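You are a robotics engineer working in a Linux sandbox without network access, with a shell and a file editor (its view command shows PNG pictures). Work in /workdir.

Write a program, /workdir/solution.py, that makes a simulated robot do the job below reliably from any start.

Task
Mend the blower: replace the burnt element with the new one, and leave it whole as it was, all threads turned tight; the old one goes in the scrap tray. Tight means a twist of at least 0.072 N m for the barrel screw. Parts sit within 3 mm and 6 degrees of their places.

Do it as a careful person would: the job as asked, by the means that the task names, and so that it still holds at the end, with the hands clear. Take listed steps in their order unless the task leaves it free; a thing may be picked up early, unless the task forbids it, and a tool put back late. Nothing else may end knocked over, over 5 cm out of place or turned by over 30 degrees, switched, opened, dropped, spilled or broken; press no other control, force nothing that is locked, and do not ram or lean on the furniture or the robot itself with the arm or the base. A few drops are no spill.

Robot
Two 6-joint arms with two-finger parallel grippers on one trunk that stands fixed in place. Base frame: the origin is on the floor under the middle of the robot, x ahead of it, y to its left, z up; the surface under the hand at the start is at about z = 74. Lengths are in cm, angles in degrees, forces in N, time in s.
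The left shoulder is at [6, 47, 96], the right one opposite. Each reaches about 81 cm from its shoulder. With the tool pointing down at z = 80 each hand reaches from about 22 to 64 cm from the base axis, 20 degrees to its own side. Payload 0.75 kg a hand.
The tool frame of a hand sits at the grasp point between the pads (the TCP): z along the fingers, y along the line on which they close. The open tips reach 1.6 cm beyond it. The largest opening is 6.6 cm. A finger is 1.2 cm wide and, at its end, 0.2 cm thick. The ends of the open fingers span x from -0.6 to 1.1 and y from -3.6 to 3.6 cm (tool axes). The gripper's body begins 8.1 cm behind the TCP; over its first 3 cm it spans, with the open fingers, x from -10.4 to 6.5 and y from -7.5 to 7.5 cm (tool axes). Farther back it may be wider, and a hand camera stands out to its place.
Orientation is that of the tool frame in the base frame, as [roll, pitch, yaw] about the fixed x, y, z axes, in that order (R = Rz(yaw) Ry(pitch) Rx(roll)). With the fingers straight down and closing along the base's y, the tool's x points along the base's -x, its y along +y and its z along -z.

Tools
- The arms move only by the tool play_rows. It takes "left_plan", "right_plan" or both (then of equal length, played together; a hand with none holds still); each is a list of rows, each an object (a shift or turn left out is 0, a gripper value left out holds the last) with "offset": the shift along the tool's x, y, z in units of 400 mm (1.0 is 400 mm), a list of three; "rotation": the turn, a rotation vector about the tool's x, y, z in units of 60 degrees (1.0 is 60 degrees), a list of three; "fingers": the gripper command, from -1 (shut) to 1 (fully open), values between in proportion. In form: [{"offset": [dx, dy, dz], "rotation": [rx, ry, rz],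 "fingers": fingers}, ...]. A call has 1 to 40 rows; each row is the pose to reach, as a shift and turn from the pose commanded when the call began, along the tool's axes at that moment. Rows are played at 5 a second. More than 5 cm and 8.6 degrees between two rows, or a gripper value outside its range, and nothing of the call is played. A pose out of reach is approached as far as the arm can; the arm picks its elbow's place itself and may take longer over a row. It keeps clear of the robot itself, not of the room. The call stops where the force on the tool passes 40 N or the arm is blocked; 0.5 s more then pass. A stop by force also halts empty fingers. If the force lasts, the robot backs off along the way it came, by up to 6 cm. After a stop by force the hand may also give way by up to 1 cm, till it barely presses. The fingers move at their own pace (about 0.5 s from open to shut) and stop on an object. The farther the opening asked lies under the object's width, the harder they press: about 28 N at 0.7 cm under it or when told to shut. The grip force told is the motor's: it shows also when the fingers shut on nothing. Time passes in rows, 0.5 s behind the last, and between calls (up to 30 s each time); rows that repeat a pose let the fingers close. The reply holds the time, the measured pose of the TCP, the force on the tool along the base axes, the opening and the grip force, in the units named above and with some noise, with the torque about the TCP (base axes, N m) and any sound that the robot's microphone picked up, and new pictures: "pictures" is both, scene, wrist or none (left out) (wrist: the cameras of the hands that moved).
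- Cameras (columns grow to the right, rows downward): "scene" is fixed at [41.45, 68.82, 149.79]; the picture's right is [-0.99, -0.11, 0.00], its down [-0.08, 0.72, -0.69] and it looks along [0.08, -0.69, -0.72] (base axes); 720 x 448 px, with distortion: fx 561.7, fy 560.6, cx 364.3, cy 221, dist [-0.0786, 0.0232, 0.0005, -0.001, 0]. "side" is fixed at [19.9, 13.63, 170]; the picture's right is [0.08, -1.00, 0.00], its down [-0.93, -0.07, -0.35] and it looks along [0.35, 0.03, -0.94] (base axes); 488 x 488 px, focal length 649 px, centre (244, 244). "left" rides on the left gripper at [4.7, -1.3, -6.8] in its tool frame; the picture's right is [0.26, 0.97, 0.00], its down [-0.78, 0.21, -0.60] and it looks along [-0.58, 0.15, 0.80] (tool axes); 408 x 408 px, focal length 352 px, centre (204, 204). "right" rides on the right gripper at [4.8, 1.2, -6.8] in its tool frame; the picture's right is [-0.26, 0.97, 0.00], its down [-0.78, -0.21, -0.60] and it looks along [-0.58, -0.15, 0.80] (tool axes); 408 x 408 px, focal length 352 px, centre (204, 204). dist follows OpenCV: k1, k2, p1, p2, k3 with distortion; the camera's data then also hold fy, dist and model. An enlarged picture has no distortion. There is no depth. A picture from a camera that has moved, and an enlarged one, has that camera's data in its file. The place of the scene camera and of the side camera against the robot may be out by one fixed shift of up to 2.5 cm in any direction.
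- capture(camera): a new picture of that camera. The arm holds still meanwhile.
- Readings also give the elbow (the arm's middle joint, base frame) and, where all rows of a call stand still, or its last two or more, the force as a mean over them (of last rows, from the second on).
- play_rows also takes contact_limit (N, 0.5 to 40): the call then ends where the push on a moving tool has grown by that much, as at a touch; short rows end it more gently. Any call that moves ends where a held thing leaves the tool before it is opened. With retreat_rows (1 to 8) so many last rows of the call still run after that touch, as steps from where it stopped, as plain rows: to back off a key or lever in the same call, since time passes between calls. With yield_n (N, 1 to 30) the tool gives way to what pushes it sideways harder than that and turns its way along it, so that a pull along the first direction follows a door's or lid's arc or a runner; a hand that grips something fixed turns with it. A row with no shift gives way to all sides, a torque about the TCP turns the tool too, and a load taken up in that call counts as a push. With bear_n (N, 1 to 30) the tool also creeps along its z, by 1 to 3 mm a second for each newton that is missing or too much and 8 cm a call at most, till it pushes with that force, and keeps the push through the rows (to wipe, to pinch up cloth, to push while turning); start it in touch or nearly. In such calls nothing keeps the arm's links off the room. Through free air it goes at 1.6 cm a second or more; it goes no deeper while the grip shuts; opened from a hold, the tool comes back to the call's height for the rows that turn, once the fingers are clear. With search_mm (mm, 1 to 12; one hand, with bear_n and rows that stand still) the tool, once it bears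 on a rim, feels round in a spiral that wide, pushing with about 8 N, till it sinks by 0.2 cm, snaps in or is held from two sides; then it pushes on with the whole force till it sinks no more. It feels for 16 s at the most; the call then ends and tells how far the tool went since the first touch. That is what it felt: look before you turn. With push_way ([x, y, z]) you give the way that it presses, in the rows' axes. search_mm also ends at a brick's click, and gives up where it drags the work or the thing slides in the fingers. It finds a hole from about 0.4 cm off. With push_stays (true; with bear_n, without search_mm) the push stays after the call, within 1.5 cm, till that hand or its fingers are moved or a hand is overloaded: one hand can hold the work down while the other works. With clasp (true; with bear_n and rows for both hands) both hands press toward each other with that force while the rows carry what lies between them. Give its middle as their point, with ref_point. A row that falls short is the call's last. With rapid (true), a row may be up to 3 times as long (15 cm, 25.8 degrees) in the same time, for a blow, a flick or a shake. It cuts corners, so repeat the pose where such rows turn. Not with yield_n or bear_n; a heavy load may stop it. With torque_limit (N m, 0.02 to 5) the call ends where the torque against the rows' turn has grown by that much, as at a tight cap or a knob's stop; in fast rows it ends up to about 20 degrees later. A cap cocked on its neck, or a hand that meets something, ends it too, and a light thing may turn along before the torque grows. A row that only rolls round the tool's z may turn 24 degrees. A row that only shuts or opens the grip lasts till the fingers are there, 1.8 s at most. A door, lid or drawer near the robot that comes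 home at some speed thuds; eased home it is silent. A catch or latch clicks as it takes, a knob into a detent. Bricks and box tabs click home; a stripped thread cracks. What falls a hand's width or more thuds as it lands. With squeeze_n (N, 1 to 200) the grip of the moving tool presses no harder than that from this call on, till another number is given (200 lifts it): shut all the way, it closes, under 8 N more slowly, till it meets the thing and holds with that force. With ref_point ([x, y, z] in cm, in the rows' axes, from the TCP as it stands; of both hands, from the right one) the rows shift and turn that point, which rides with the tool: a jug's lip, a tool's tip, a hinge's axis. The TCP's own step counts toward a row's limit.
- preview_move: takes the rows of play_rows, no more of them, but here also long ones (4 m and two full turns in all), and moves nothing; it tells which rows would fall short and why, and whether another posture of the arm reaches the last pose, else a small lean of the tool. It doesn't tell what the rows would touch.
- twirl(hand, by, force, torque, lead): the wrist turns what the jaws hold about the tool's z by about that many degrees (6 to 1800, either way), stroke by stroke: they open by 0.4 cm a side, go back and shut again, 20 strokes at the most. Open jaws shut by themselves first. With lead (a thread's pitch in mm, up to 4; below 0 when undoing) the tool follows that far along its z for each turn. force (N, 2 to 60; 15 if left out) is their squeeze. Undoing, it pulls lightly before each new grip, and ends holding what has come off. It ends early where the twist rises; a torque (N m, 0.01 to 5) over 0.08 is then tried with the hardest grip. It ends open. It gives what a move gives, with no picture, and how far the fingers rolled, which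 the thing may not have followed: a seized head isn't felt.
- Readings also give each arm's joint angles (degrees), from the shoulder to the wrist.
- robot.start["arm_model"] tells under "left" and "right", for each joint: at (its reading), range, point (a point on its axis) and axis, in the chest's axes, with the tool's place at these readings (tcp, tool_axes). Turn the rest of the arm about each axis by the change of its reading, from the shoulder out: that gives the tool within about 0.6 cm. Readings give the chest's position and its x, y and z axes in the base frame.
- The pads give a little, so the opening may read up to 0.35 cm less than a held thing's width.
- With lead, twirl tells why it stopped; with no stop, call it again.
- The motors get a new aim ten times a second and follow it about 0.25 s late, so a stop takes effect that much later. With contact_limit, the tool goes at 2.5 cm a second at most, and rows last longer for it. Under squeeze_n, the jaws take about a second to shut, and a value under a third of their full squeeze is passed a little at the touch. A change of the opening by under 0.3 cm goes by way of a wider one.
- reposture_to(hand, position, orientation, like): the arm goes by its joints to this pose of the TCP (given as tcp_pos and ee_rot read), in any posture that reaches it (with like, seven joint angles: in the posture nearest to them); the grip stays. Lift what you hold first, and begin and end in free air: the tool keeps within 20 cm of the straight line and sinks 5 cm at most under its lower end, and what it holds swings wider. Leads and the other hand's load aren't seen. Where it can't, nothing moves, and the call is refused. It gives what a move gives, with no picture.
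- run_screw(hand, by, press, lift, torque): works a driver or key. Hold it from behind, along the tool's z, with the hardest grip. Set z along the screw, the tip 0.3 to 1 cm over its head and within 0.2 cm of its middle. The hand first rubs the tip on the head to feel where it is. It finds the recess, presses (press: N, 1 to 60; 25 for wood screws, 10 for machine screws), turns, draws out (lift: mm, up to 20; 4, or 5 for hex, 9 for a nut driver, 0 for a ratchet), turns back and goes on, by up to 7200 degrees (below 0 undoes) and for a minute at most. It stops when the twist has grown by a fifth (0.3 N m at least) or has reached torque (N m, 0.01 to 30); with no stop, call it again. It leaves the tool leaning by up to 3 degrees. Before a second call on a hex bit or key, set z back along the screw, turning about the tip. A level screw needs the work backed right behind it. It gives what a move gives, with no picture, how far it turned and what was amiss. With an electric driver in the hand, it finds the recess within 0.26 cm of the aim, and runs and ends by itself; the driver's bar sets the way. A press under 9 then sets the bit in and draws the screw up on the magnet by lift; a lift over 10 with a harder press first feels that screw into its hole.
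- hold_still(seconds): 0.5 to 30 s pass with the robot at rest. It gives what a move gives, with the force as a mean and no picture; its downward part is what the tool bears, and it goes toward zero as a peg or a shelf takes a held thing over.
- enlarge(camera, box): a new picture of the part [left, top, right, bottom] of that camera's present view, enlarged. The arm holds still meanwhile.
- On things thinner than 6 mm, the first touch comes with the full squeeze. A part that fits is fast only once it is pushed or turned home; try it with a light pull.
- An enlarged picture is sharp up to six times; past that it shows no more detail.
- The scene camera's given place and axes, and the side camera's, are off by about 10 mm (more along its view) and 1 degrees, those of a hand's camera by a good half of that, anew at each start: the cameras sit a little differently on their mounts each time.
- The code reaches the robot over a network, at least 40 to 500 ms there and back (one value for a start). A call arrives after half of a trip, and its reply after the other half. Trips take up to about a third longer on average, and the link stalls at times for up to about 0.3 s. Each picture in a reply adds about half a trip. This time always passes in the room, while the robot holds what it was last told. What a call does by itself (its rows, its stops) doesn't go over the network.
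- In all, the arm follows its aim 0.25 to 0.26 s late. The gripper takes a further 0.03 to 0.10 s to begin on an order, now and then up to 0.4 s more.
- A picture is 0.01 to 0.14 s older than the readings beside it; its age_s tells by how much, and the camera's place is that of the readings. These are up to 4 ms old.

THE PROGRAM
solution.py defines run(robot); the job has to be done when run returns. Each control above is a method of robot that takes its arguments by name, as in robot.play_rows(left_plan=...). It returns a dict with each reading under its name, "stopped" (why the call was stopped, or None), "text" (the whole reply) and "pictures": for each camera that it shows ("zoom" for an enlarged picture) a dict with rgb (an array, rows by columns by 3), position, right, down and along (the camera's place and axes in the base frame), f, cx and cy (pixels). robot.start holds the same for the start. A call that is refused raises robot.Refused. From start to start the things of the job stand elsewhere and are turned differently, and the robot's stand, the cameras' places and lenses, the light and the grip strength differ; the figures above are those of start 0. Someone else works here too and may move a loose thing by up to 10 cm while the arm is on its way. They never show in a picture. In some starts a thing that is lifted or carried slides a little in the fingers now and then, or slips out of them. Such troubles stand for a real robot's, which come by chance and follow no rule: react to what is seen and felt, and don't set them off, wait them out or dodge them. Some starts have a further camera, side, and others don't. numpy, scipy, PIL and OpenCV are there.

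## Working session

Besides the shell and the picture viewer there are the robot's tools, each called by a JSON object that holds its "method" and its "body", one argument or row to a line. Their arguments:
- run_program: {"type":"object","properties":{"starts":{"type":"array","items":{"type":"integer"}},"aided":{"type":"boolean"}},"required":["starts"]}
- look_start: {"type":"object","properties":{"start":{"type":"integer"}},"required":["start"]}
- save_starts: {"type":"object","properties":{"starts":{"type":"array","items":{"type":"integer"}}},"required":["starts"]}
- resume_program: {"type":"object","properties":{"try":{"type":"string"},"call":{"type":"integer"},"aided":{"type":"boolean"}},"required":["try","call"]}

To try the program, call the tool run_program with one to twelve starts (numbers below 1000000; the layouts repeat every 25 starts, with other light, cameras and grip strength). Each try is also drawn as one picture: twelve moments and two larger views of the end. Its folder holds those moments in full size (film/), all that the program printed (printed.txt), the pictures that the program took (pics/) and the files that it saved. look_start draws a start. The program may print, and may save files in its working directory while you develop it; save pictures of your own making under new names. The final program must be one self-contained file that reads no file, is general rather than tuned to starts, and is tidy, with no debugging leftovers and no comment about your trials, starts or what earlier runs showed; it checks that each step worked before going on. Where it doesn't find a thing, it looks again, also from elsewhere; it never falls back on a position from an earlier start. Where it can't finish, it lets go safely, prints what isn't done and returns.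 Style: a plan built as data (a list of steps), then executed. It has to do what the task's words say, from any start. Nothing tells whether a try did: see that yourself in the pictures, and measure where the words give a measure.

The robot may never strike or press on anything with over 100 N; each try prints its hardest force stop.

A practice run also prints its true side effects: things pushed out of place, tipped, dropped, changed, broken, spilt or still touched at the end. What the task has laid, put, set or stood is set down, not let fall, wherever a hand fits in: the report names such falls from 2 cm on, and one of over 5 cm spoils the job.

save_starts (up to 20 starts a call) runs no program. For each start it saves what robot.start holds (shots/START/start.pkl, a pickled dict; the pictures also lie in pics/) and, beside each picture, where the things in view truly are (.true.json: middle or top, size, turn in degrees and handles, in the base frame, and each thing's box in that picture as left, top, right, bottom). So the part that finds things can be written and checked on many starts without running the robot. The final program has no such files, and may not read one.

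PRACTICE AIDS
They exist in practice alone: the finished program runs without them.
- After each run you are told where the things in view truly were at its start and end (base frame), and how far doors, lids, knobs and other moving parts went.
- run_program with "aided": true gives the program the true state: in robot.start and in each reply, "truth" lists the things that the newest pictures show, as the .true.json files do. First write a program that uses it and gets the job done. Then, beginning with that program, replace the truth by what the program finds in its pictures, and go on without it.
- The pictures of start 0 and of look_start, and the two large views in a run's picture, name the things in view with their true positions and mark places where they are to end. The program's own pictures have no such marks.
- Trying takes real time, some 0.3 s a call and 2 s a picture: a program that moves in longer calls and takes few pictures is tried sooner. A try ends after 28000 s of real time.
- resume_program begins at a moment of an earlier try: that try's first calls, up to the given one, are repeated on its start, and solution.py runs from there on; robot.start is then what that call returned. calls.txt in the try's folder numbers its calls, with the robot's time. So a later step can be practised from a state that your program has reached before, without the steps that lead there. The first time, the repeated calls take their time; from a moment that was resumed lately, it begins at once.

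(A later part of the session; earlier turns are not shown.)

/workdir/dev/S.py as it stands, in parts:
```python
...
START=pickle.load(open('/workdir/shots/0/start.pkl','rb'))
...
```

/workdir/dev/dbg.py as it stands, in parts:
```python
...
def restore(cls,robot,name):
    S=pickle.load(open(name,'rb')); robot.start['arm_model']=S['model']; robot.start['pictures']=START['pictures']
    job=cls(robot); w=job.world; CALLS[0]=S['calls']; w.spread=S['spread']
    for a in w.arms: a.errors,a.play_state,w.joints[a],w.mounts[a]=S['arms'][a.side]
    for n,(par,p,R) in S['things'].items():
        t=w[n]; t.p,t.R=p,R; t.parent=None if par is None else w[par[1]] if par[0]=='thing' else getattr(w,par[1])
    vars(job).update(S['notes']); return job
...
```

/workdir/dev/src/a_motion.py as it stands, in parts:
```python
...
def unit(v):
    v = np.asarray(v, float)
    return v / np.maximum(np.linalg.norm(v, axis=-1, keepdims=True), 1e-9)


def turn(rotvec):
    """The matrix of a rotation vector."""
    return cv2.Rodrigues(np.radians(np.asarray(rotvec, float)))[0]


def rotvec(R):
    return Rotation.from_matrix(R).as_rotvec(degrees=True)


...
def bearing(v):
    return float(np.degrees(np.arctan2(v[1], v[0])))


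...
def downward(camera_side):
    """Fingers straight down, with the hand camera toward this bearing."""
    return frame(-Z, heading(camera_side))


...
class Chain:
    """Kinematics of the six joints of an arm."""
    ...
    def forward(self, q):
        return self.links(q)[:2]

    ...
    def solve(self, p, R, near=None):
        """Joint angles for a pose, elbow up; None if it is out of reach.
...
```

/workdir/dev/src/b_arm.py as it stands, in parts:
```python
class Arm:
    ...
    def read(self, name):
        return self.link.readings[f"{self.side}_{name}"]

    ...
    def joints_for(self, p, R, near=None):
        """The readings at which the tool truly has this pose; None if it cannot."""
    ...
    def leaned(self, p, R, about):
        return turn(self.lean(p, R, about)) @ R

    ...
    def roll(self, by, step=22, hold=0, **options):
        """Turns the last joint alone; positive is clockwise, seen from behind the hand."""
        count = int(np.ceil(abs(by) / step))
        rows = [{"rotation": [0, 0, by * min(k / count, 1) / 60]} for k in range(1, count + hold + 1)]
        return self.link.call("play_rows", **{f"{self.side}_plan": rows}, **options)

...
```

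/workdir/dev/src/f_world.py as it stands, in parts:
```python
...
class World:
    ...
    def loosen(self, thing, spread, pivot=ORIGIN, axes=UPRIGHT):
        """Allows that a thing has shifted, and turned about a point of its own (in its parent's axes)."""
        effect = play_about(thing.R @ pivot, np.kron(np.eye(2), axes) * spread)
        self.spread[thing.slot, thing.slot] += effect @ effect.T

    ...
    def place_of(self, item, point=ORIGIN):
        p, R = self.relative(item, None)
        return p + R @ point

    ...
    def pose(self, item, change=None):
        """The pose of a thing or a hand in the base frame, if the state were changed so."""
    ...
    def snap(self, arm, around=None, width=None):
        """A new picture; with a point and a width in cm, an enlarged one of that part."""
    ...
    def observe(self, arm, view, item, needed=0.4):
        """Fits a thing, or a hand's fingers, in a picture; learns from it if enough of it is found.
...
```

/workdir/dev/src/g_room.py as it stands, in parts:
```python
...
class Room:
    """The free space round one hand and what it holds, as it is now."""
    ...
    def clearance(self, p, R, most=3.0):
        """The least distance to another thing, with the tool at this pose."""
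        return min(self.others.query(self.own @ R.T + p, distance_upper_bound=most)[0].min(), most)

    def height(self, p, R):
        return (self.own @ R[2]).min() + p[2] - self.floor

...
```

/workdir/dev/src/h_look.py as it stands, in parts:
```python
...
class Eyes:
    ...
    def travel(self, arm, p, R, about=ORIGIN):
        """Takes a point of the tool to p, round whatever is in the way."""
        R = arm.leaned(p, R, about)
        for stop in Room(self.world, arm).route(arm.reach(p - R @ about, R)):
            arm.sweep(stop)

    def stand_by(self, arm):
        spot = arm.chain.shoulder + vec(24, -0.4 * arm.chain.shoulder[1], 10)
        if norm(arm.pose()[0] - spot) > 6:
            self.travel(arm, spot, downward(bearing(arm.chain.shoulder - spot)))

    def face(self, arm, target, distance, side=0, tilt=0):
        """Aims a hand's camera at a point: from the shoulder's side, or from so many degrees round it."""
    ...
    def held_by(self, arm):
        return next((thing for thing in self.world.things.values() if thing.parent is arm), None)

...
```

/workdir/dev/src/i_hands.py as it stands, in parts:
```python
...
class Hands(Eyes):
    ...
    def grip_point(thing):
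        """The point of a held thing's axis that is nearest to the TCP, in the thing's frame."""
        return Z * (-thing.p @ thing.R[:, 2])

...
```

```bash
cd /workdir; cat dev/src/g_room.py dev/src/h_look.py
```

```text
# ---------------------------------------------------------------- keeping clear

class Room:
    """The free space round one hand and what it holds, as it is now."""

    def __init__(self, world, arm, gap=None, but=()):
        world.catch_up()
        self.arm = arm
        self.own, others = [hand_model(arm.gap if gap is None else gap).cloud], [np.full((1, 3), 999.0)]
        for thing in world.things.values():
            if thing.p is None or thing in but:
                continue
            p, R = (thing.p, thing.R) if thing.parent is arm else world.pose(thing)
            (self.own if thing.parent is arm else others).append(thing.model.cloud @ R.T + p)
        for hand in world.arms:
            if hand is not arm and hand not in but:
                p, R = world.pose(hand)
                others.append(hand_model(hand.gap).cloud @ R.T + p)
        self.floor = TABLE_HEIGHT
        if world["board"].p is not None:
            p, R = world.pose(world["board"])
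            self.floor = p[2]
            others.append(BEYOND_MAT @ R.T + p)
        self.own, self.others = np.vstack(self.own), cKDTree(np.vstack(others))

    def clearance(self, p, R, most=3.0):
        """The least distance to another thing, with the tool at this pose."""
        return min(self.others.query(self.own @ R.T + p, distance_upper_bound=most)[0].min(), most)

    def height(self, p, R):
        return (self.own @ R[2]).min() + p[2] - self.floor

    def is_free(self, stops, margin):
        """Whether the way through these joint angles is free; its ends may be as tight as they are."""
        ends = [self.arm.pose_at(q) for q in (stops[0], stops[-1])]
        room = [min(self.clearance(*end), self.height(*end)) for end in ends]
        for a, b in zip(stops, stops[1:]):
            count = int(np.abs((b - a) * (1, 1, 1, 0.4, 0.5, 0.25)).max() / 2) + 2
            for share in np.linspace(0, 1, count):
                p, R = self.arm.pose_at(a + (b - a) * share)
                needed = min([margin] + [0.85 * free + 0.15 * norm(p - end[0]) for free, end in zip(room, ends)])
                if min(self.clearance(p, R, margin), self.height(p, R)) < needed:
                    return False
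        return True

    def aloft(self, q, lift, back):
        """Joint angles for the same axes, higher up and nearer to the shoulder."""
        p, R = self.arm.pose_at(q)
        inward = unit((self.arm.chain.shoulder - p) * (1, 1, 0))
        for extra in range(0, 30, 2):
            raised = self.arm.joints_for(p + lift * Z + (back + extra) * inward, R, q)
            if raised is not None:
                return raised
        return q

    def route(self, goal):
        """Joint angles through which the hand gets to the goal without touching anything."""
        start = self.arm.q
        for margin in (2.5, 1.2):
            for rise, fall, back in ((0, 0, 0), (5, 0, 0), (0, 5, 0), (5, 5, 0), (12, 0, 0), (0, 12, 0), (12, 12, 0),
                                     (3, 3, 10), (22, 5, 0), (5, 22, 0), (12, 12, 12), (22, 22, 0), (22, 22, 12)):
                stops = [start] + [self.aloft(q, lift, back) for q, lift in ((start, rise), (goal, fall)) if lift]
                if self.is_free(stops + [goal], margin):
                    return stops[1:] + [goal]
        raise Trouble(f"there is no free way for the {self.arm.side} hand")


# ---------------------------------------------------------------- looking

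def standing(name, yaws=(0,), foot=0.0):
    return [(foot + MODELS[name].middle[2], turn(Z * yaw)) for yaw in yaws]


def lying(height, yaws, rise=0.0):
    return [(height, frame(heading(yaw) + rise * Z, Z)) for yaw in yaws]


# The ways in which each thing may rest on the mat.
RESTS = {"driver": lying(1.35, range(0, 360, 9), rise=0.044), "tray": standing("tray", range(0, 180, 10)),
         "blower": standing("blower", range(0, 360, 9), PLATE_HEIGHT),
         "new element": lying(1.15, range(0, 180, 15)), "burnt element": lying(1.15, range(0, 180, 15)),
         "barrel": standing("barrel", range(0, 180, 15)), "sleeve": standing("sleeve"),
         "guard": standing("guard"), "nozzle": standing("nozzle")}
# The stack from the inside out, with the height of each part's foot over the plate.
SEATS = {"burnt element": 0, "new element": 0, "sleeve": 0, "barrel": 0, "guard": 0, "nozzle": 6.9}
SHIFTED = vec(0.4, 0.4, 0.02, 0.1, 0.1, 4)
WELL_SEEN = 0.55


class Eyes:
    """Moves the hands through free air and finds things with their cameras."""

    def __init__(self, robot):
        self.link = Link(robot)
        self.world = World(self.link)
        self.left, self.right = self.world.arms
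        self.board, self.blower = self.world["board"], self.world["blower"]
        self.last_seen = {"tray": (4, -26), "driver": (-9, -24), "new element": (4, -14)}

    def travel(self, arm, p, R, about=ORIGIN):
        """Takes a point of the tool to p, round whatever is in the way."""
        R = arm.leaned(p, R, about)
        for stop in Room(self.world, arm).route(arm.reach(p - R @ about, R)):
            arm.sweep(stop)

    def stand_by(self, arm):
        spot = arm.chain.shoulder + vec(24, -0.4 * arm.chain.shoulder[1], 10)
        if norm(arm.pose()[0] - spot) > 6:
            self.travel(arm, spot, downward(bearing(arm.chain.shoulder - spot)))

    def face(self, arm, target, distance, side=0, tilt=0):
        """Aims a hand's camera at a point: from the shoulder's side, or from so many degrees round it."""
        at, axes = self.world.mounts[arm]
        sight = at + distance * axes @ unit(vec(0, -0.2, 1))
        room = Room(self.world, arm)
        for detour in (0, 30, -30, 60, -60, 100, -100):
            R = downward(bearing(arm.chain.shoulder - target) + side + detour) @ turn(Y * tilt)
            R = arm.leaned(target, R, sight)
            p = target - R @ sight
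            if arm.joints_for(p, R) is not None and min(room.clearance(p, R), room.height(p, R)) > 1.5:
                return self.travel(arm, p, R)
        raise Trouble(f"the {arm.side} camera cannot be aimed at {np.round(target)}")

    def nearer_arm(self, target):
        """The free hand that is nearer to a point; the other one is taken out of its way."""
        free = [arm for arm in self.world.arms if self.held_by(arm) is None] or self.world.arms
        chosen = min(free, key=lambda arm: norm(arm.chain.shoulder - target))
        self.stand_by(self.other(chosen))
        return chosen

    def other(self, arm):
        return self.right if arm is self.left else self.left

    def held_by(self, arm):
        return next((thing for thing in self.world.things.values() if thing.parent is arm), None)

    def see(self, arm, *items, around=None, width=None):
        """Takes a picture and learns from it; returns how much of the last item was found."""
        self.view = self.world.snap(arm, around, width)
        return [self.world.observe(arm, self.view, item) or 0 for item in items if self.is_known(item)][-1]

    @staticmethod
    def is_known(item):
        return isinstance(item, Arm) or item.p is not None

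    def learn_mount(self, arm):
        """The fingers, at several openings, tell how the camera sits on the hand."""
        for side in (0, 50, -50):
            self.face(arm, vec(44, 0.3 * arm.chain.shoulder[1], TABLE_HEIGHT), 44, side)
            found = []
            for opening in (3.2, 1.4, arm.OPENING):
                arm.set_fingers(opening)
                found.append(self.see(arm, arm))
            if min(found) > WELL_SEEN:
                return
        raise Trouble(f"the {arm.side} camera does not show its fingers clearly")

    def find_kit(self):
        world, arm = self.world, self.left
        for x, y, side in ((45, 16, 0), (45, 16, -50), (45, 34, 0), (45, -2, 0), (30, 16, 0), (58, 16, 0)):
            target = vec(x, y, TABLE_HEIGHT + 4)
            self.face(arm, target, 44, side)
            view = world.snap(arm)
            if world.find(arm, view, self.blower, [(TABLE_HEIGHT + height, R) for height, R in RESTS["blower"]],
                          target, 20, depth=1.2):
                world.put(self.board, None, self.blower.p - PLATE_HEIGHT * Z, self.blower.R, (2, 2, 0.7, 0.1, 0.1, 3))
                world.put(self.blower, self.board, PLATE_HEIGHT * Z, UPRIGHT, (0.4, 0.4, 0.02, 0.03, 0.03, 3))
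                for name, height in SEATS.items():
                    if name != "new element":
                        world.put(world[name], self.blower, height * Z, UPRIGHT, (0.04, 0.04, 0.03, 0.3, 0.3, 1))
                if all((world.observe(arm, view, thing) or 0) > 0.5 for thing in (self.blower, self.board)):
                    return
                for thing in world.things.values():
                    thing.parent = thing.p = None
        raise Trouble("the blower is not to be seen")

    def seek(self, thing):
        """Searches the mat for a thing, from one lookout after another, first where it was last."""
        world, near = self.world, self.last_seen[thing.name]
        lookouts = [(*near[:2], 0), (*near[:2], 70), (0, 12, 0), (3, -18, -60), (-8, -22, 0), (0, 30, 0),
                    (6, 8, 80), (-8, 4, -70), (6, -32, 0)]
        thing.parent, thing.p = self.board, None
        for x, y, side in lookouts:
            centre = vec(x, y, 1)
            target = world.place_of(self.board, centre)
            arm = self.nearer_arm(target)
            try:
                self.face(arm, target, 38, side, 15)
            except Trouble:
                continue
            self.see(arm, self.blower, self.board)
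            if world.find(arm, self.view, thing, RESTS[thing.name], centre, 17):
                if abs(thing.R[2, 2]) < 0.5:
                    world.loosen(thing, (0, 0, 0, 0, 0, 10), axes=thing.R)
                world.observe(arm, self.view, thing)
                return
        raise Trouble(f"the {thing.name} is not to be seen")

    def lose(self, thing, why):
        """Gives up what was believed of a thing, so that it is sought afresh."""
        p, R = self.world.relative(thing, self.board)
        self.last_seen[thing.name] = p + R @ thing.model.middle
        thing.parent, thing.p = self.board, None
        raise Trouble(f"the {thing.name} {why}")

    def check_on(self, arm, thing, spread=SHIFTED, width=None):
        """Looks at a thing that was left alone for a while, and learns where it is now."""
        self.world.loosen(thing, spread, thing.model.middle)
        around = None if width is None else self.world.place_of(thing, thing.model.middle)
        if self.see(arm, self.blower, self.board, thing, around=around, width=width) < WELL_SEEN:
            self.lose(thing, "is not where it was")

    def find_pins(self, thing):
        """Learns from close by at which end of a lying element its pins are, and how they are rolled."""
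        world, middle = self.world, thing.model.middle
        flips = [turn(X * end) @ turn(Z * roll) for end in (0, 180) for roll in range(0, 180, 12)]
        arm, scores = self.nearer_arm(world.place_of(thing, middle)), 0
        for side in (0, 60, -60, 120):
            self.face(arm, world.place_of(thing, middle), 19, side, 10)
            self.check_on(arm, thing)
            self.see(arm, thing, around=world.place_of(thing, middle), width=10)
            scores = scores + world.pin_scores(arm, self.view, thing, flips)
            worse, better = sorted(np.reshape(scores, (2, -1)).max(axis=1))
            if better > 2 * worse + 0.7:
                flip = flips[scores.argmax()]
                world.put(thing, self.board, thing.p + thing.R @ (middle - flip @ middle), thing.R @ flip,
                          (0.1, 0.1, 0.05, 1, 1, 1), middle)
                world.loosen(thing, (0, 0, 0, 0, 0, 6), axes=thing.R)
                world.observe(arm, self.view, thing)
                return
        self.lose(thing, "does not show its pins")

    def survey(self):
        """Finds the kit, and learns from several views of it where the arms truly are."""
        world = self.world
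        for arm in (self.right, self.left):
            self.learn_mount(arm)
            if arm is self.right:
                self.stand_by(arm)
        self.find_kit()
        for arm, views in ((self.left, ((0, -8, 34, 60, 0), (0, 10, 34, -80, 25), (0, 0, 30, 110, 15), (-4, 4, 28, 0, 20))),
                           (self.right, ((0, -12, 40, 0, 0), (-6, -22, 30, 70, 20), (-2, -18, 30, -70, 5)))):
            for x, y, distance, side, tilt in views:
                self.face(arm, world.place_of(self.board, vec(x, y, 4)), distance, side, tilt)
                self.see(arm, self.blower, self.board, world["guard"], world["nozzle"])
            self.stand_by(arm)
        for name in ("tray", "driver", "new element"):
            self.seek(world[name])
```

```bash
cd /workdir; cat dev/src/i_hands.py
```

```text
# ---------------------------------------------------------------- handling

# How far above its foot a thing is gripped from behind and from the side,
# the opening that the jaws then read, and how hard they squeeze.
Hold = collections.namedtuple("Hold", "behind beside width squeeze")
HOLDS = {"nozzle": Hold(2.1, 1.3, 3.15, 200), "guard": Hold(5.0, 4.2, 4.35, 20), "barrel": Hold(6.2, 2.8, 3.2, 15),
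         "sleeve": Hold(4.2, 0.9, 2.75, 4), "burnt element": Hold(3.9, 0.75, 2.15, 25),
         "new element": Hold(3.9, 0.75, 2.15, 25), "driver": Hold(12.85, 9.9, 2.35, 200)}
IN_JAWS = vec(0.1, 0.04, 0.1, 0.7, 1.5, 0.7)
SLID = vec(0.5, 0.05, 0.7, 1, 9, 1)


class Hands(Eyes):
    """Picks things up, passes them from hand to hand and sets them down.

    The left hand holds things from behind, along their axis; the right one from the side.
    """

    def __init__(self, robot):
        super().__init__(robot)
        self.taken_from = {}

    def aim(self, thing, base, p, R, point=ORIGIN):
        """What gives a held thing this pose on a base: a place, the tool's axes, and the tool's point for it."""
        at, axes = self.world.relative(base, None)
        return at + axes @ (p + R @ point), axes @ R @ thing.R.T, thing.p + thing.R @ point

    @staticmethod
    def grip_point(thing):
        """The point of a held thing's axis that is nearest to the TCP, in the thing's frame."""
        return Z * (-thing.p @ thing.R[:, 2])

    def back_off(self, arm):
        """Draws a hand back along its fingers until it is clear of everything."""
        room, (p, R) = Room(self.world, arm), arm.pose()
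        for distance in range(16):
            goal = p - distance * R[:, 2]
            if min(room.clearance(goal, R), room.height(goal, R)) > 1.3:
                break
        if distance:
            arm.move(goal - 0.5 * R[:, 2], R, step=1.5)

    def close_in(self, arm, grip, back, look):
        """Brings the open jaws to a grip from this far back; looks on the way, and aims anew."""
        p, R = grip()
        self.travel(arm, p - back * R[:, 2], R)
        for rest in (2.5, 0):
            look(rest)
            p, R = grip()
            arm.go(p - rest * R[:, 2], R, within=0.1, step=2)
        look(None)
        arm.settle(*grip(), within=0.07)

    def shut(self, arm, thing):
        """Shuts the jaws on a thing, which from then on rides with the hand."""
        hold = HOLDS[thing.name]
        p, R = self.world.relative(thing, arm)
        arm.set_fingers(0, 6, squeeze_n=hold.squeeze)
        if abs(arm.gap - hold.width) > 0.45:
            arm.set_fingers(hold.width + 1.5)
            raise Trouble(f"the jaws missed the {thing.name}")
        point = Z * (-p @ R[:, 2])
        centred = swing(R[:, 2], R[:, 2] * (1, 0, 1)) @ R
        self.world.put(thing, arm, (p + R @ point) * (1, 0, 1) - centred @ point, centred, IN_JAWS, point)

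    def regard(self, thing, spread=IN_JAWS):
        """Learns how a held thing sits in the jaws."""
        arm = thing.parent
        if arm.gap < HOLDS[thing.name].width - 0.7:
            self.lose(thing, "has left the jaws")
        self.view = self.world.snap(arm)
        for play in (spread, SLID, 2 * SLID):
            self.world.loosen(thing, play, self.grip_point(thing))
            if (self.world.observe(arm, self.view, thing, WELL_SEEN) or 0) >= WELL_SEEN:
                return
        raise Trouble(f"the {thing.name} does not show in the jaws")

    def release(self, thing, base, p, R, spread):
        """Opens the jaws on a thing that now rests on a base, and takes the hand away."""
        arm = thing.parent
        arm.set_fingers(arm.OPENING if abs(thing.R[2, 2]) > 0.8 else arm.gap + 1.2, 3)
        self.world.put(thing, base, p, R, spread, thing.model.middle)
        self.back_off(arm)

    def grip_from_above(self, thing, look):
        """The left hand grips a standing thing."""
        arm, world, height = self.left, self.world, HOLDS[thing.name].behind
        camera = heading(bearing(arm.chain.shoulder - world.place_of(thing)))
        if thing.name == "barrel":
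            camera = max((side * world.relative(thing, None)[1][:, 0] for side in (1, -1)), key=lambda x: x @ camera)

        def grip():
            p, R = world.relative(thing, None)
            return p + R[:, 2] * height, frame(-R[:, 2], camera)

        arm.set_fingers(arm.OPENING)
        self.close_in(arm, grip, thing.model.top - height + 6, look)
        self.shut(arm, thing)

    def pick_standing(self, thing):
        self.stand_by(self.right)
        self.grip_from_above(thing, lambda rest: self.check_on(self.left, thing, SHIFTED * (1 if rest else 0.2)))
        self.back_off(self.left)
        self.regard(thing)

    def grip_from_side(self, room, thing, height, way):
        """The grip on a lying thing with the fingertips just off the mat, the camera toward its foot or top."""
        p, R = self.world.relative(thing, None)
        point = p + R[:, 2] * height
        axes = room.arm.leaned(point, frame(R[:, 2] * R[2, 2] - Z, -way * R[:, 2]), ORIGIN)
        return point + axes[:, 2] * min(room.height(point, axes) - 0.15, 0) / -axes[2, 2], axes

    def pick_lying(self, thing):
        """Picks a thing up from the side: if it can be done, so that it is ready to be handed over."""
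        world, hold, choices = self.world, HOLDS[thing.name], []
        opening = hold.width + 1.6
        if thing.name == "new element":
            self.find_pins(thing)
        for arm in world.arms:
            room = Room(world, arm, opening, but=(thing, self.other(arm)))
            for height, way in itertools.product(hold.beside + vec(0, 1.9, 3.4), (1, -1)):
                p, R = self.grip_from_side(room, thing, height, way)
                q, lean = arm.joints_for(p, R), angle_between(R[:, 2], -Z)
                if q is not None and abs(q[5]) < 165 and lean < 40:
                    ready = arm is self.right and way == 1 and height == hold.beside and lean < 11
                    merit = 10 * room.clearance(p, R, 0.5) + 2 * ready - 0.1 * lean - 0.1 * abs(height - thing.model.top / 2)
                    choices.append((merit, room, height, way))
        if not choices:
            raise Trouble(f"the {thing.name} is out of reach")
        _, room, height, way = max(choices, key=lambda choice: choice[0])
        arm = room.arm
        self.stand_by(self.other(arm))
        arm.set_fingers(arm.OPENING)

        def look(rest):
            self.check_on(arm, thing, SHIFTED * (1 if rest else 0.2))
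            if rest == 0:
                arm.set_fingers(opening)

        self.close_in(arm, lambda: self.grip_from_side(room, thing, height, way), 11, look)
        rested = world.relative(thing, self.board)
        self.shut(arm, thing)
        self.taken_from.setdefault(thing.name, rested)
        arm.shift(2.5 * Z, step=1)
        self.regard(thing)

    def lowered(self, room, thing, p, R, floor):
        """The aim at which a held thing, or else a fingertip, meets the floor."""
        at, axes, about = self.aim(thing, self.board, p, R, thing.model.middle)
        axes = room.arm.leaned(at, axes, about)
        return at + Z * (floor - room.height(at - axes @ about, axes)), axes, about

    def set_down(self, thing, p, R, floor=0.0, look=()):
        """Sets a held thing down in this pose on the board; returns with the hand clear of it."""
        arm, world = thing.parent, self.world
        for height in (6, 1.5):
            at, axes, about = self.lowered(Room(world, arm), thing, p, R, floor)
            (self.travel if height > 2 else Arm.go)(arm, at + height * Z, axes, about)
            self.regard(thing)
            for other in (self.blower, self.board, *look):
                world.observe(arm, self.view, other)
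        room = Room(world, arm, arm.gap + 1.2)
        at, axes, about = self.lowered(room, thing, p, R, floor)
        arm.go(at + 0.5 * Z, axes, about, within=0.1, step=1)
        arm.nudge(at + 0.1 * Z, axes, about)
        arm.nudge(at - 0.25 * Z, axes, about, free=False)
        here, turned = world.relative(thing, self.board)
        middle = here + turned @ thing.model.middle
        rested = swing(turned[:, 2], R[:, 2]) @ turned
        middle[2] = (p + R @ thing.model.middle)[2]
        self.release(thing, self.board, middle - rested @ thing.model.middle, rested, (0.2, 0.2, 0.03, 0.3, 0.3, 2))

    def free_spots(self, arm, thing, merit):
        """Places on the mat, best first: clear of other things, and as the merit of their true place says."""
        room = Room(self.world, arm, but=self.world.arms)
        spots = np.array([(x, y, 0) for x in range(-14, 12, 2) for y in range(-36, 37, 2)], float)
        p, R = self.world.relative(self.board, None)
        places = spots @ R.T + p
        return spots[np.argsort([-merit(place, free) for place, free in zip(places, room.others.query(places + Z)[0])])]

    def park(self, thing):
        """Stands the thing in the left hand on a free place of the mat, turned as it is."""
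        shoulder = self.left.chain.shoulder
        spot = self.free_spots(self.left, thing, lambda place, free: min(free, 10)
                               - 0.03 * max(abs(norm((place - shoulder)[:2]) - 41) - 6, 0) ** 2 + 0.02 * place[1])[0]
        R = self.world.relative(thing, self.board)[1]
        self.set_down(thing, spot, swing(R[:, 2], Z) @ R)

    def lay_down(self, thing, spots, floor, suits=lambda p, R: True, look=()):
        """Lays a thing that is held from the side at the first of these spots where the hand fits."""
        arm, world = thing.parent, self.world
        room = Room(world, arm, arm.gap + 1.2, but=(self.other(arm), *look))
        height, lying_axes = RESTS[thing.name][0]
        up = bearing(-thing.R[2])
        for spot in spots:
            choices = []
            for yaw in range(0, 360, 15):
                R = turn(Z * yaw) @ lying_axes @ turn(-Z * up)
                p = spot + (floor + height) * Z - R @ thing.model.middle
                at, axes, about = self.lowered(room, thing, p, R, floor)
                q = arm.joints_for(at - axes @ about, axes)
                slope = abs(np.degrees(np.arcsin((axes @ thing.R)[2, 2])))
                if q is not None and abs(q[5]) < 150 and slope < 7 and suits(p, R):
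                    choices.append((room.clearance(at - axes @ about, axes, 1.5) - 0.002 * abs(q[5]) - 0.03 * slope, p, R))
            merit, p, R = max(choices, key=lambda choice: choice[0], default=(0, None, None))
            if merit > 0.9:
                return self.set_down(thing, p, R, floor, look)
        raise Trouble(f"there is no place to lay the {thing.name}")

    def lay_handily(self, thing):
        """Lays a thing down where the right hand can pick it up well."""
        arm, right = thing.parent, self.right.chain.shoulder
        self.stand_by(self.other(arm))

        def merit(place, free):
            return (min(free, 5) - 0.4 * max(norm((place - right)[:2]) - 56, 0)
                    - 0.2 * max(norm((place - arm.chain.shoulder)[:2]) - 56, 0))

        def suits(p, R):
            at, axes = self.world.relative(self.board, None)
            return angle_between(-axes @ R[:, 2], (right - at - axes @ p) * (1, 1, 0)) < 125

        self.lay_down(thing, self.free_spots(arm, thing, merit)[:40], 0, suits)

    def meeting(self, thing):
        """The pose in which the holder offers a thing: upright, over the mat, where both hands have room."""
        world, left, right, hold = self.world, self.left, self.right, HOLDS[thing.name]
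        holder, best = thing.parent, (-np.inf, None)
        rooms = {arm: Room(world, arm, but=world.arms) for arm in world.arms}
        for x, y in itertools.product((-13, -9, -5), range(-32, 1, 3)):
            spot = world.place_of(self.board, vec(x, y, 15))
            axis = unit(Z + 0.2 * heading(bearing(left.chain.shoulder - spot)))
            ahead = heading(bearing(spot - right.chain.shoulder))
            ahead = ahead - Z * (ahead @ axis) / axis[2]
            poses = {right: (spot, frame(ahead, -axis)), left: (spot + (hold.behind - hold.beside) * axis, frame(-axis, ahead))}
            ends = [(arm, p - back * R[:, 2], R) for arm, (p, R) in poses.items()
                    for back in (0, 7 if arm is right else thing.model.top - hold.behind + 5)]
            if all(arm.joints_for(p, R) is not None for arm, p, R in ends):
                merit = (min(rooms[arm].clearance(p, R, 5) for arm, p, R in ends)
                         - 0.1 * norm(spot - left.chain.shoulder) + 0.03 * x)
                best = max(best, (merit, (spot, poses[holder][1])), key=lambda choice: choice[0])
        if best[1] is None:
            raise Trouble("there is no place for the hands to meet")
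        spot, R = best[1]
        return spot, R @ swing(thing.R[:, 2], -X if holder is right else -Z), thing.p + thing.R[:, 2] * hold.beside

    def hand_over(self, thing):
        """Passes a thing to the other hand."""
        world, hold, giver = self.world, HOLDS[thing.name], thing.parent
        taker = self.other(giver)
        self.stand_by(taker)
        taker.set_fingers(taker.OPENING)
        self.travel(giver, *self.meeting(thing))
        self.regard(thing)

        def grip():
            (p, R), axes = world.relative(thing, None), giver.pose()[1]
            if taker is self.left:
                return p + R[:, 2] * hold.behind, frame(-R[:, 2], axes[:, 2])
            ahead = frame(R[:, 2], axes[:, 0])[:, 0]
            return p + R[:, 2] * hold.beside - 0.4 * ahead, frame(ahead, -R[:, 2])

        def look(rest):
            if self.see(taker, giver, thing) < WELL_SEEN:
                raise Trouble(f"the {taker.side} camera does not show the {thing.name}")
            if not rest:
                self.see(giver, thing, taker)

        self.close_in(taker, grip, thing.model.top - hold.behind + 5 if taker is self.left else 7, look)
        self.shut(taker, thing)
        giver.set_fingers(giver.OPENING, 3)
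        self.back_off(giver)
        self.regard(thing)
        self.stand_by(giver)

    def is_held_well(self, thing):
        """Whether a thing sits in its hand as that hand is meant to hold it."""
        hold = HOLDS[thing.name]
        axis, height, play = (-Z, hold.behind, 1.5) if thing.parent is self.left else (-X, hold.beside, 0.5)
        return angle_between(thing.R[:, 2], axis) < 14 and abs(self.grip_point(thing)[2] - height) < play

    def fetch(self, thing):
        """Gets a thing into the left hand, held from behind, from wherever it is."""
        for _ in range(9):
            if thing.p is None:
                self.seek(thing)
            elif not isinstance(thing.parent, Arm):
                (self.pick_standing if thing.R[2, 2] > 0.9 else self.pick_lying)(thing)
            elif not self.is_held_well(thing):
                self.lay_handily(thing)
            elif thing.parent is self.right:
                self.hand_over(thing)
            else:
                return
        raise Trouble(f"the {thing.name} cannot be gripped well")
```

```bash
cd /workdir; cat dev/src/j_job.py; cat dev/dbg.py; cat dev/exp.py; cat dev/show.py; cat dev/refit.py
```

```text
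# ---------------------------------------------------------------- the job

# For each part: the part that it goes over, the height of its foot where it meets that part,
# and how far beyond its seat the hand is sent to press it home.
Fit = collections.namedtuple("Fit", "over entry press")
FITS = {"new element": Fit(None, 0.9, 0.7), "sleeve": Fit("new element", 5.2, 0.25), "barrel": Fit("sleeve", 6.8, 0.3),
        "guard": Fit("barrel", 4.8, 0.35), "nozzle": Fit("barrel", 7.5, 0.9)}
NUDGED = vec(0.06, 0.06, 0.005, 0.02, 0.02, 0.6)
SEATED = vec(0.03, 0.03, 0.03, 0.3, 0.3, 0.7)
BIT_HEIGHT, THREAD, STROKE, RISE = 0.53, 0.47, 270, 0.0525


class Job(Hands):
    """The steps of the repair. Each may be called again after it has failed."""

    def __init__(self, robot):
        super().__init__(robot)
        self.undone = [0.0, 0.0]
        self.tight_heights = [None, None]

    def stack(self):
        return [self.world[name] for name in SEATS if self.world[name].parent is self.blower]

    def look_at_blower(self, *things, around=None, width=None):
        """The left camera learns where the blower is, and then where these things are."""
        self.world.loosen(self.blower, NUDGED)
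        shown = [part for part in self.stack()[-1:] if part not in things]
        if self.see(self.left, self.blower, around=around, width=width) < 0.4:
            self.world.loosen(self.blower, 10 * NUDGED)
            self.world.observe(self.left, self.view, self.blower)
        return [self.world.observe(self.left, self.view, thing) or 0 for thing in (self.board, *shown, *things)][-1]

    def steer(self, thing, height, how, offset=ORIGIN, R=UPRIGHT, **options):
        """Brings the foot of the held part to this height over the plate."""
        return how(self.left, *self.aim(thing, self.blower, offset + height * Z, R), **options)

    def height_of(self, thing):
        return self.world.relative(thing, self.blower)[0][2]

    def pull_off(self, thing):
        """Grips the outermost part and draws it straight up until it is free."""
        def look(rest):
            if self.look_at_blower(thing) < WELL_SEEN:
                raise Trouble(f"the {thing.name} does not show on the blower")

        self.stand_by(self.right)
        self.grip_from_above(thing, look)
        p, R = self.left.pose()
        for height in (0.5, 1.0, 1.6):
            self.left.nudge(p + height * Z, R, free=False)
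        self.regard(thing)
        self.look_at_blower()
        clear = max([self.world.relative(part, self.blower)[0][2] + part.model.top for part in self.stack()], default=0)
        self.left.move(p + (clear - SEATS[thing.name] + 2.2) * Z, R, step=0.9)
        self.regard(thing)

    def take_off(self, name):
        thing = self.world[name]
        if thing.parent is self.blower:
            self.pull_off(thing)
        if thing.parent is self.left and name == "barrel":
            yaw = max((90, -90), key=lambda yaw: -abs(self.wrist_for(thing, BAR_TOP, turn(Z * yaw))))
            self.set_down(thing, BAR_TOP, turn(Z * yaw), floor=BAR_TOP[2])
        elif thing.parent is self.left:
            self.park(thing)

    def wrist_for(self, thing, p, R):
        """The angle of the last joint at which the held thing has this pose on the board."""
        at, axes, about = self.aim(thing, self.board, p, R)
        return wrap(bearing(axes[:, 0]) - bearing(thing.parent.chain.shoulder - at))

    def scrap(self, name):
        thing, tray = self.world[name], self.world["tray"]
        if thing.parent is self.blower:
            self.pull_off(thing)
        if thing.parent is self.left:
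            self.hand_over(thing)
        self.face(self.right, self.world.place_of(tray), 30)
        self.check_on(self.right, tray)
        self.lay_down(thing, [tray.p * (1, 1, 0)], TRAY_FLOOR, look=(tray,))
        self.stand_by(self.right)

    def put_on(self, name):
        thing, fit, seat = self.world[name], FITS[name], SEATS[name]
        self.fetch(thing)
        R = min((UPRIGHT, turn(Z * 180)), key=lambda R: abs(self.wrist_for(thing, ORIGIN, R))) if name == "new element" else UPRIGHT
        clear = max([part.p[2] + part.model.top for part in self.stack()], default=0)
        self.steer(thing, clear + 3, lambda arm, *aim: self.travel(arm, *aim), R=R)
        for height in (clear + 1.5, fit.entry + 0.4):
            self.regard(thing)
            self.look_at_blower(thing)
            self.steer(thing, height, Arm.go, R=R, within=0.1, step=1.2)
        for attempt in range(7):
            offset = 0.09 * heading(60 * attempt) * bool(attempt)
            self.steer(thing, fit.entry + 0.3, Arm.settle, offset, R)
            self.regard(thing, IN_JAWS / 2)
            self.look_at_blower(thing)
            self.steer(thing, fit.entry + 0.3, Arm.settle, offset, R, within=0.04)
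            self.steer(thing, fit.entry, Arm.nudge, offset, R)
            self.steer(thing, fit.entry - 0.5, Arm.nudge, offset, R, free=False)
            self.regard(thing, IN_JAWS * (1, 1, 3, 1, 1, 1))
            self.look_at_blower(thing)
            print("   entry", name, self.world.relative(thing, self.blower)[0])
            if self.height_of(thing) < fit.entry - 0.25:
                break
        else:
            raise Trouble(f"the {name} does not go on")
        if self.height_of(thing) > seat + 1.5:
            self.steer(thing, seat + 1.2, Arm.move, R=R, step=0.7)
            self.regard(thing)
            self.look_at_blower(thing)
            self.steer(thing, seat + 1.1, Arm.settle, R=R, within=0.05)
            self.steer(thing, seat + 0.5, Arm.nudge, R=R)
        self.steer(thing, seat, Arm.nudge, R=R, free=False)
        self.steer(thing, seat - fit.press, Arm.nudge, R=R, free=False)
        self.regard(thing, IN_JAWS * (1, 1, 3, 1, 1, 1))
        self.look_at_blower(thing)
        print("   seat", name, self.world.relative(thing, self.blower)[0], rotvec(self.world.relative(thing, self.blower)[1]))
        self.release(thing, self.blower, seat * Z, R, SEATED)

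    def put_back(self, name):
        thing = self.world[name]
        if thing.parent is self.left:
            self.hand_over(thing)
        p, R = self.taken_from[name]
        self.set_down(thing, p, R @ turn(-Z * bearing(-thing.R[2])) @ turn(Z * bearing(R[2])))
        self.stand_by(self.right)

    def steer_bit(self, screw, height, how, **options):
        arm = self.left
        axes = frame(-Z, arm.pose()[1][:, 0])
        return how(arm, self.world.place_of(self.blower, SCREW_HOLES[screw] + height * Z), axes, self.world["driver"].p, **options)

    def bring_bit(self, screw):
        """Takes the driver's tip to just over a screw."""
        driver, arm = self.world["driver"], self.left
        self.fetch(driver)
        above = self.world.place_of(self.blower, SCREW_HOLES[screw] + 10 * Z)
        self.travel(arm, above, downward(bearing(arm.chain.shoulder - above)), driver.p)
        for height in (5, 2):
            self.regard(driver)
            self.look_at_blower(driver)
            self.steer_bit(screw, height, Arm.go, step=2)

    def stroke(self, screw, way, seat, press, limit):
        """One swing of the wrist with the bit in a screw. Returns how far it went and the bit's height."""
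        arm, driver = self.left, self.world["driver"]
        arm.roll(arm.q[5] - way * STROKE / 2)
        self.steer_bit(screw, seat + 0.65, Arm.settle)
        self.world.loosen(driver, IN_JAWS / 4, self.grip_point(driver))
        self.look_at_blower(driver, around=self.world.place_of(driver), width=7)
        self.steer_bit(screw, seat + 0.6, Arm.settle, within=0.07)
        self.steer_bit(screw, seat + 0.2, Arm.nudge)
        self.steer_bit(screw, seat - press, Arm.nudge, free=False)
        before = arm.q[5]
        arm.roll(way * STROKE, torque_limit=limit)
        turned, height = abs(arm.q[5] - before), self.height_of(driver)
        print("   stroke", screw, way, round(turned), self.world.relative(driver, self.blower)[0], round(seat, 2), driver.p)
        arm.nudge(arm.point(driver.p) + 0.8 * Z, arm.pose()[1], driver.p)
        if self.height_of(driver) < height + 0.55:
            self.steer_bit(screw, height + 0.8, Arm.nudge)
        return turned, height

    def undo(self, screw):
        self.bring_bit(screw)
        seat = BIT_HEIGHT
        for count in range(11):
            turned, seat = self.stroke(screw, -1, seat, 0.45 if count < 2 else 0.15, 0.35)
        self.steer_bit(screw, 10, Arm.move)

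    def tighten(self, screw):
        self.bring_bit(screw)
        seat = BIT_HEIGHT + THREAD
        for count in range(16):
            turned, seat = self.stroke(screw, 1, seat, 0.4, 0.18)
            if turned < 60:
                break
        self.steer_bit(screw, 10, Arm.move)

    def clear_hands(self):
        for arm in self.world.arms:
            self.stand_by(arm)


PLAN = [
    ("survey",),
    ("take_off", "nozzle"),
    ("take_off", "guard"),
    ("undo", 0),
    ("undo", 1),
    ("put_back", "driver"),
    ("take_off", "barrel"),
    ("take_off", "sleeve"),
    ("scrap", "burnt element"),
    ("put_on", "new element"),
    ("put_on", "sleeve"),
    ("put_on", "barrel"),
    ("tighten", 0),
    ("tighten", 1),
    ("put_back", "driver"),
    ("put_on", "guard"),
    ("put_on", "nozzle"),
    ("clear_hands",),
]
# development hooks: logging of observations, truth comparison, state pickles
import json,os
LOG=[]; CALLS=[0]; VERB=[1]; TRUTH={}
_call=Link.call
def call(self,name,**kw):
    r=_call(self,name,**kw); CALLS[0]+=1
    for t in r.get('truth',[]):
        if 'centre' in t: TRUTH[t['name']]=dict(t,call=CALLS[0])
    if r.get('stopped') and VERB[0]: print('      ! call',CALLS[0],r['stopped'][:90])
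    h=[l for l in r.get('text','').split('\n') if 'heard' in l]
    if h and VERB[0]: print('      ~ call',CALLS[0],h)
    return r
Link.call=call
_obs=World.observe
def observe(self,arm,view,item,*a,**k):
    p0,R0=self.seen_from(arm,item); scr=self.screen(arm,view,item)
    f=_obs(self,arm,view,item,*a,**k); p,R=self.seen_from(arm,item)
    name=item.side+' hand' if isinstance(item,Arm) else item.name
    if not LOG or LOG[-1]['view'] is not view: LOG.append(dict(view=view,call=CALLS[0],arm=arm.side,gap=arm.gap,items=[]))
    LOG[-1]['items'].append((name,p0,R0,p,R,f))
    LOG[-1]['all']={t.name:self.seen_from(arm,t) for t in self.things.values() if t.p is not None}
    LOG[-1]['hands']=[(h.gap,*self.seen_from(arm,h)) for h in self.arms]
    if VERB[0]>1 and f is not None: print('      obs',CALLS[0],arm.side[0],name,'%.2f'%f,'d',R.T@(p-p0),R.T@rotvec(R@R0.T))
    return f
World.observe=observe
def savelog(name='log.pkl'):
    out=[dict(e,view=dict(rgb=e['view'].rgb.astype(np.uint8),f=e['view'].f,cx=e['view'].centre[0]+.5,cy=e['view'].centre[1]+.5)) for e in LOG]
    pickle.dump(out,open(name,'wb'))
def dump(job,name):
    w=job.world; ref=lambda x:None if x is None else ('arm',x.side) if isinstance(x,Arm) else ('thing',x.name)
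    S=dict(calls=CALLS[0],spread=w.spread,arms={a.side:(a.errors,a.play_state,w.joints[a],w.mounts[a]) for a in w.arms},
       things={t.name:(ref(t.parent),t.p,t.R) for t in w.things.values()},model=job.link.robot.start['arm_model'],
       notes={k:v for k,v in vars(job).items() if isinstance(v,(dict,list,float,int,np.ndarray))})
    pickle.dump(S,open(name,'wb'))
def restore(cls,robot,name):
    S=pickle.load(open(name,'rb')); robot.start['arm_model']=S['model']; robot.start['pictures']=START['pictures']
    job=cls(robot); w=job.world; CALLS[0]=S['calls']; w.spread=S['spread']
    for a in w.arms: a.errors,a.play_state,w.joints[a],w.mounts[a]=S['arms'][a.side]
    for n,(par,p,R) in S['things'].items():
        t=w[n]; t.p,t.R=p,R; t.parent=None if par is None else w[par[1]] if par[0]=='thing' else getattr(w,par[1])
    vars(job).update(S['notes']); return job
TN={'new element':('new element',vec(0,0,2.15)),'burnt element':('burnt element',vec(0,0,2.15)),'tray':('scrap tray',vec(0,0,1.4)),'driver':('cross screwdriver',vec(0,0,10.2)),
    'nozzle':('nozzle',vec(0,0,2.2)),'guard':('heat guard',vec(0,0,2.9)),'barrel':('steel barrel',vec(0,0,3.75)),'sleeve':('sleeve',vec(0,0,2.9)),'blower':('hand blower',vec(3.75,0,-4.55))}
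def compare(job,*names):
    w=job.world; out=[]
    for n in names:
        T=[t for k,t in TRUTH.items() if TN[n][0] in k and ('hand blower'!=TN[n][0] or 'board' not in k)]
        if w[n].p is None or not T: out.append(n+' ?'); continue
        t=T[0]; p,R=w.relative(w[n],None)
        out.append('%s err%s tilt %.1f/%s yaw %.0f/%s%s'%(n,p+R@TN[n][1]-t['centre'],angle_between(R[:,2],Z),t['tilt'],bearing(R[:,0]) if R[2,2]>.7 else bearing(R[:,2]),t['yaw'],'' if t['call']==CALLS[0] else ' (old %d)'%(CALLS[0]-t['call'])))
    print('   =',CALLS[0],'; '.join(out))
def experiment(job):
    w=job.world; L,R=w.arms; d=w['driver']
    job.fetch(d); dump(job,'held.pkl'); print('held at call',CALLS[0],d.p,rotvec(d.R@turn(X*180)))
    spot=w.place_of(job.board,vec(-10,-13,9))
    job.travel(L,spot,downward(bearing(L.chain.shoulder-spot)),d.p)
    job.face(R,spot+2*Z,17,0,-10)
    w.loosen(d,IN_JAWS,job.grip_point(d))
    for q7 in (-135,-45,45,135,0):
        L.roll(L.q[5]-q7)
        job.see(R,job.board,d); job.see(R,d,around=w.place_of(d,Z*.7),width=4)
        print(q7,d.p,np.sqrt(np.diag(w.spread[d.slot,d.slot])))
    job.stand_by(R)
    for x,y,z in ((-10,-4,12),(-10,8,3),(-21,0,3),(0,3,19)):
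        spot=w.place_of(job.board,vec(x,y,z)); job.travel(L,spot,downward(bearing(L.chain.shoulder-spot)),d.p)
        v=w.snap(L,w.place_of(d),3); w.observe(L,v,d,2)
        v=w.snap(L,w.place_of(d,Z*11),5); w.observe(L,v,d,2)
# python3 dev/show.py run cols size call...   (overlay of logged views; no calls: all)
exec(open('/workdir/dev/tune.py').read())
run=glob.glob('/workdir/runs/%s*'%sys.argv[1])[0]; L=pickle.load(open(run+'/log.pkl','rb')); sel=sys.argv[4:]
def want(c): return not sel or any((int(s.split('-')[0])<=c<=int(s.split('-')[-1])) for s in sel)
ims=[];lab=[]
for e in L:
    if not want(e['call']): continue
    v=View(e['view']); names=[i[0] for i in e['items']]
    items=[(MODELS[n],*pr) for n,pr in e['all'].items() if n in names]; extra=[(MODELS[n],*pr) for n,pr in e['all'].items() if n not in names]
    for side,(g,p,R) in zip(('left','right'),e['hands']): (items if side+' hand' in names else extra).append((hand_model(g),p,R))
    if os.environ.get('RAW'): items=items[:0]; ims.append(v.rgb.astype(np.uint8))
    else: ims.append(overlay(v,items,scale=int(sys.argv[3])/v.size.max(),extra=extra,gamma=.8))
    lab.append('%d %s '%(e['call'],e['arm'][0])+' '.join('%s%.0f'%(i[0][:3],100*i[5]) for i in e['items'] if i[5] is not None))
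mont(ims,'/workdir/pics/a.png',int(sys.argv[2]),int(sys.argv[3]),lab)
# python3 dev/refit.py run name cols size calls... : refits the present model in logged views; green = found, red = not
exec(open('/workdir/dev/tune.py').read())
def load(run,sel=()):
    L=pickle.load(open(glob.glob('/workdir/runs/%s*'%run)[0]+'/log.pkl','rb'))
    return [e for e in L if not sel or any((int(s.split('-')[0])<=e['call']<=int(s.split('-')[-1])) for s in sel)]
def refit(e,name,model=None,sig=(.15,.15,.15,1,1,1)):
    v=View(e['view']); m=model or MODELS[name]; p,R=e['all'][name]
    scr=Screen(faces_of([(MODELS[n],*pr) for n,pr in e['all'].items() if n!=name]),faces_of([(hand_model(g),a,b) for g,a,b in e['hands']]))
    step,cov,found,n=v.fit(m,p,R,np.diag(np.square(sig)),scr)
    return v,m,p+step[:3],turn(step[3:])@R,scr,found,n,R.T@step[:3],R.T@step[3:]
def draw(v,m,p,R,scr,size,crop=True):
    loc,nor,t=v.trace(m,p,R,scr); pts=loc@R.T+p; pix=v.project(pts); noise=np.hypot(.45,.012*v.f/pts[:,2])
    miss,st=v.nearest_edges(pix,nor,t,2+np.median(noise)); ok=(np.abs(miss/noise)<2)&(st>3)
    im=(255*(v.rgb/255)**.75).astype(np.uint8); c=(pix.min(0)+pix.max(0))/2; h=int(min(np.ptp(pix,axis=0).max()/2+15,v.size.min()/2-1)) if crop else int(v.size.min()/2-1); c=np.clip(c,h,v.size-h-1).astype(int)
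    x0,y0=c-h; k=size/(2*h); im=cv2.resize(im[y0:y0+2*h,x0:x0+2*h],(size,size),interpolation=cv2.INTER_CUBIC)
    for q,o in zip((pix-[x0,y0]+.5)*k-.5,ok): cv2.circle(im,(int(q[0]*16),int(q[1]*16)),14,(0,255,0) if o else (255,0,0),-1,cv2.LINE_AA,4)
    return im
if __name__=='__main__':
    run,name,cols,size=sys.argv[1:5]; ims=[];lab=[]
    for e in load(run,sys.argv[5:]):
        if name not in [i[0] for i in e['items']]: continue
        v,m,p,R,scr,f,n,d,r=refit(e,name); print(e['call'],'%.2f'%f,n,d,r)
        if n>=15: ims.append(draw(v,m,p,R,scr,int(size),not os.environ.get('FULL'))); lab.append('%d %.2f'%(e['call'],f))
    mont(ims,'/workdir/pics/a.png',int(cols),int(size),lab)
```

```bash
cd /workdir; cat > dev/exp.py <<'E'
def experiment(job):
    w=job.world; L,R=w.arms; d=w['driver']
    print('held at call',CALLS[0],d.p,rotvec(d.R@turn(X*180)))
    spot=w.place_of(job.board,vec(-10,-13,7))
    job.travel(L,spot,downward(bearing(L.chain.shoulder-spot)),d.p)
    job.face(R,spot+1*Z,24,0,-25)
    print(R.pose())
    w.loosen(d,IN_JAWS,job.grip_point(d))
    for q7 in (-135,-45,45,135,0):
        L.roll(L.q[5]-q7)
        if q7==-135: job.see(R,job.board,d)
        job.see(R,d,around=w.place_of(d,Z*.7),width=5)
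        print(q7,d.p,np.sqrt(np.diag(w.spread[d.slot,d.slot])))
    job.stand_by(R)
    for x,y,z in ((-10,-4,12),(-10,8,3),(-21,0,3),(0,3,19)):
        spot=w.place_of(job.board,vec(x,y,z)); job.travel(L,spot,downward(bearing(L.chain.shoulder-spot)),d.p)
        v=w.snap(L,w.place_of(d),3); w.observe(L,v,d,2)
    v=w.snap(L); w.observe(L,v,d,2)
E
echo '{"exp":"exp.py","verb":2,"run":"057","step":3,"state":"held","set":{"WELL_SEEN":0.35}}' > dev/cfg.json
```

```text
(no output)
```

{"method": "resume_program", "body": {
  "try": "057_start0",
  "call": 139,
  "aided": true
}}

```text
start 0: the program crashed; ended at 190 s after 1 calls; force stops 0; side effects: bl driver is still touched; picture: runs/058_start0/film.png
truly, at the start (base frame, cm): steel barrel middle [45.5, 24.0, 88.1], turned -90.0 degrees; heat guard middle [45.5, 24.0, 87.3], turned -90.0 degrees; new element middle [54.9, 2.4, 76.1], turned -71.0 degrees; nozzle middle [45.5, 24.0, 93.5], turned -90.0 degrees; scrap tray top [51.0, -6.0, 75.3], turned -90.0 degrees; cross screwdriver middle [34.0, 0.0, 76.4], turned 90.0 degrees; hand blower middle [49.2, 24.0, 79.8], turned -90.0 degrees; blower kit board middle [44.0, 24.0, 74.9], turned -90.0 degrees; scrap tray middle [51.0, -6.0, 76.3], turned -90.0 degrees
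truly, at the end (base frame, cm): ceramic diffuser middle [45.4, 24.0, 90.4], turned -90.0 degrees; steel barrel middle [45.4, 24.0, 88.1], turned -90.0 degrees; heat guard middle [51.7, 60.2, 77.8], turned -91.0 degrees; new element middle [54.9, 2.4, 76.1], turned -71.0 degrees; barrel screw middle [45.5, 27.1, 84.4], turned -90.0 degrees; barrel screw middle [45.4, 20.9, 84.4], turned -90.0 degrees; scrap tray top [51.0, -6.0, 75.3], turned -90.0 degrees; cross screwdriver middle [35.6, 10.4, 92.1], turned -58.0 degrees; hand blower middle [49.2, 24.0, 79.8], turned -90.0 degrees; blower kit board middle [44.0, 24.0, 74.9], turned -90.0 degrees; scrap tray middle [51.0, -6.0, 76.3], turned -90.0 degrees
held at call 139 [-0.08 -0.05 12.92] [ -0.41  -0.35 173.15]
END call 140 real 2 t 189.9
Traceback (most recent call last):
  File "<string>", line 10, in run
  File "<string>", line 6, in experiment
  File "/workdir/dev/src/h_look.py", line 57, in face
    raise Trouble(f"the {arm.side} camera cannot be aimed at {np.round(target)}")
<run_path>.Trouble: the right camera cannot be aimed at [36. 11. 83.]
```

```bash
cd /workdir; cat > dev/fake.py <<'E'
# offline stand-in: restores a dumped state, moves kinematically (for geometry checks only)
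exec(open('/workdir/dev/S.py').read()); exec(open('/workdir/dev/dbg.py').read())
import copy
class Fake:
    def __init__(self): self.start=copy.deepcopy(START)
def setq(job,arm,q,gap=None):
    r=job.link.readings; p,R=arm.chain.forward(q); j=np.zeros(7); j[Chain.JOINTS]=q
    r[arm.side+'_joint angles']=list(j); r[arm.side+'_tcp_pos']=list(p); r[arm.side+'_ee_rot']=list(Rotation.from_matrix(R).as_euler('xyz',degrees=True))
    if gap is not None: r[arm.side+'_finger_gap']=gap
def fake(name):
    job=restore(Job,Fake(),glob.glob('/workdir/runs/'+name)[0]); job.link.readings=dict(job.link.readings)
    for a in job.world.arms:
        h=job.held_by(a); setq(job,a,job.world.joints[a],HOLDS[h.name].width if h else 6.6)
        a.play=lambda path,a=a,**k:(setq(job,a,path[-1]),dict(stopped=None))[1]
    return job
E
cat > /tmp/t.py <<'E'
exec(open('/workdir/dev/fake.py').read())
job=fake('057*/held.pkl'); w=job.world; L,R=w.arms; d=w['driver']
for sp in ((-10,-13,7),(-10,-20,7)):
  spot=w.place_of(job.board,vec(*sp))
  job.travel(L,spot,downward(bearing(L.chain.shoulder-spot)),d.p)
  at,axes=w.mounts[R]; room=Room(w,R)
  for dist in (20,26,32):
    for tilt in (-10,-25,-40):
        sight=at+dist*axes@unit(vec(0,-.2,1)); Rr=downward(bearing(R.chain.shoulder-spot))@turn(Y*tilt); Rr=R.leaned(spot,Rr,sight); p=spot-Rr@sight
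        print(sp,dist,tilt,p,R.joints_for(p,Rr),R.chain.solve(p,Rr),room.clearance(p,Rr),room.height(p,Rr))
print(R.chain.limits)
E
python3 /tmp/t.py
```

```text
Traceback (most recent call last):
  File "/tmp/t.py", line 5, in <module>
    job.travel(L,spot,downward(bearing(L.chain.shoulder-spot)),d.p)
    ~~~~~~~~~~^^^^^^^^^^^^^^^^^^^^^^^^^^^^^^^^^^^^^^^^^^^^^^^^^^^^^
  File "/workdir/dev/src/h_look.py", line 38, in travel
    for stop in Room(self.world, arm).route(arm.reach(p - R @ about, R)):
                ~~~~~~~~~~~~~~~~~~~~~~~~~~~^^^^^^^^^^^^^^^^^^^^^^^^^^^^^
  File "/workdir/dev/src/g_room.py", line 67, in route
    raise Trouble(f"there is no free way for the {self.arm.side} hand")
Trouble: there is no free way for the left hand
```

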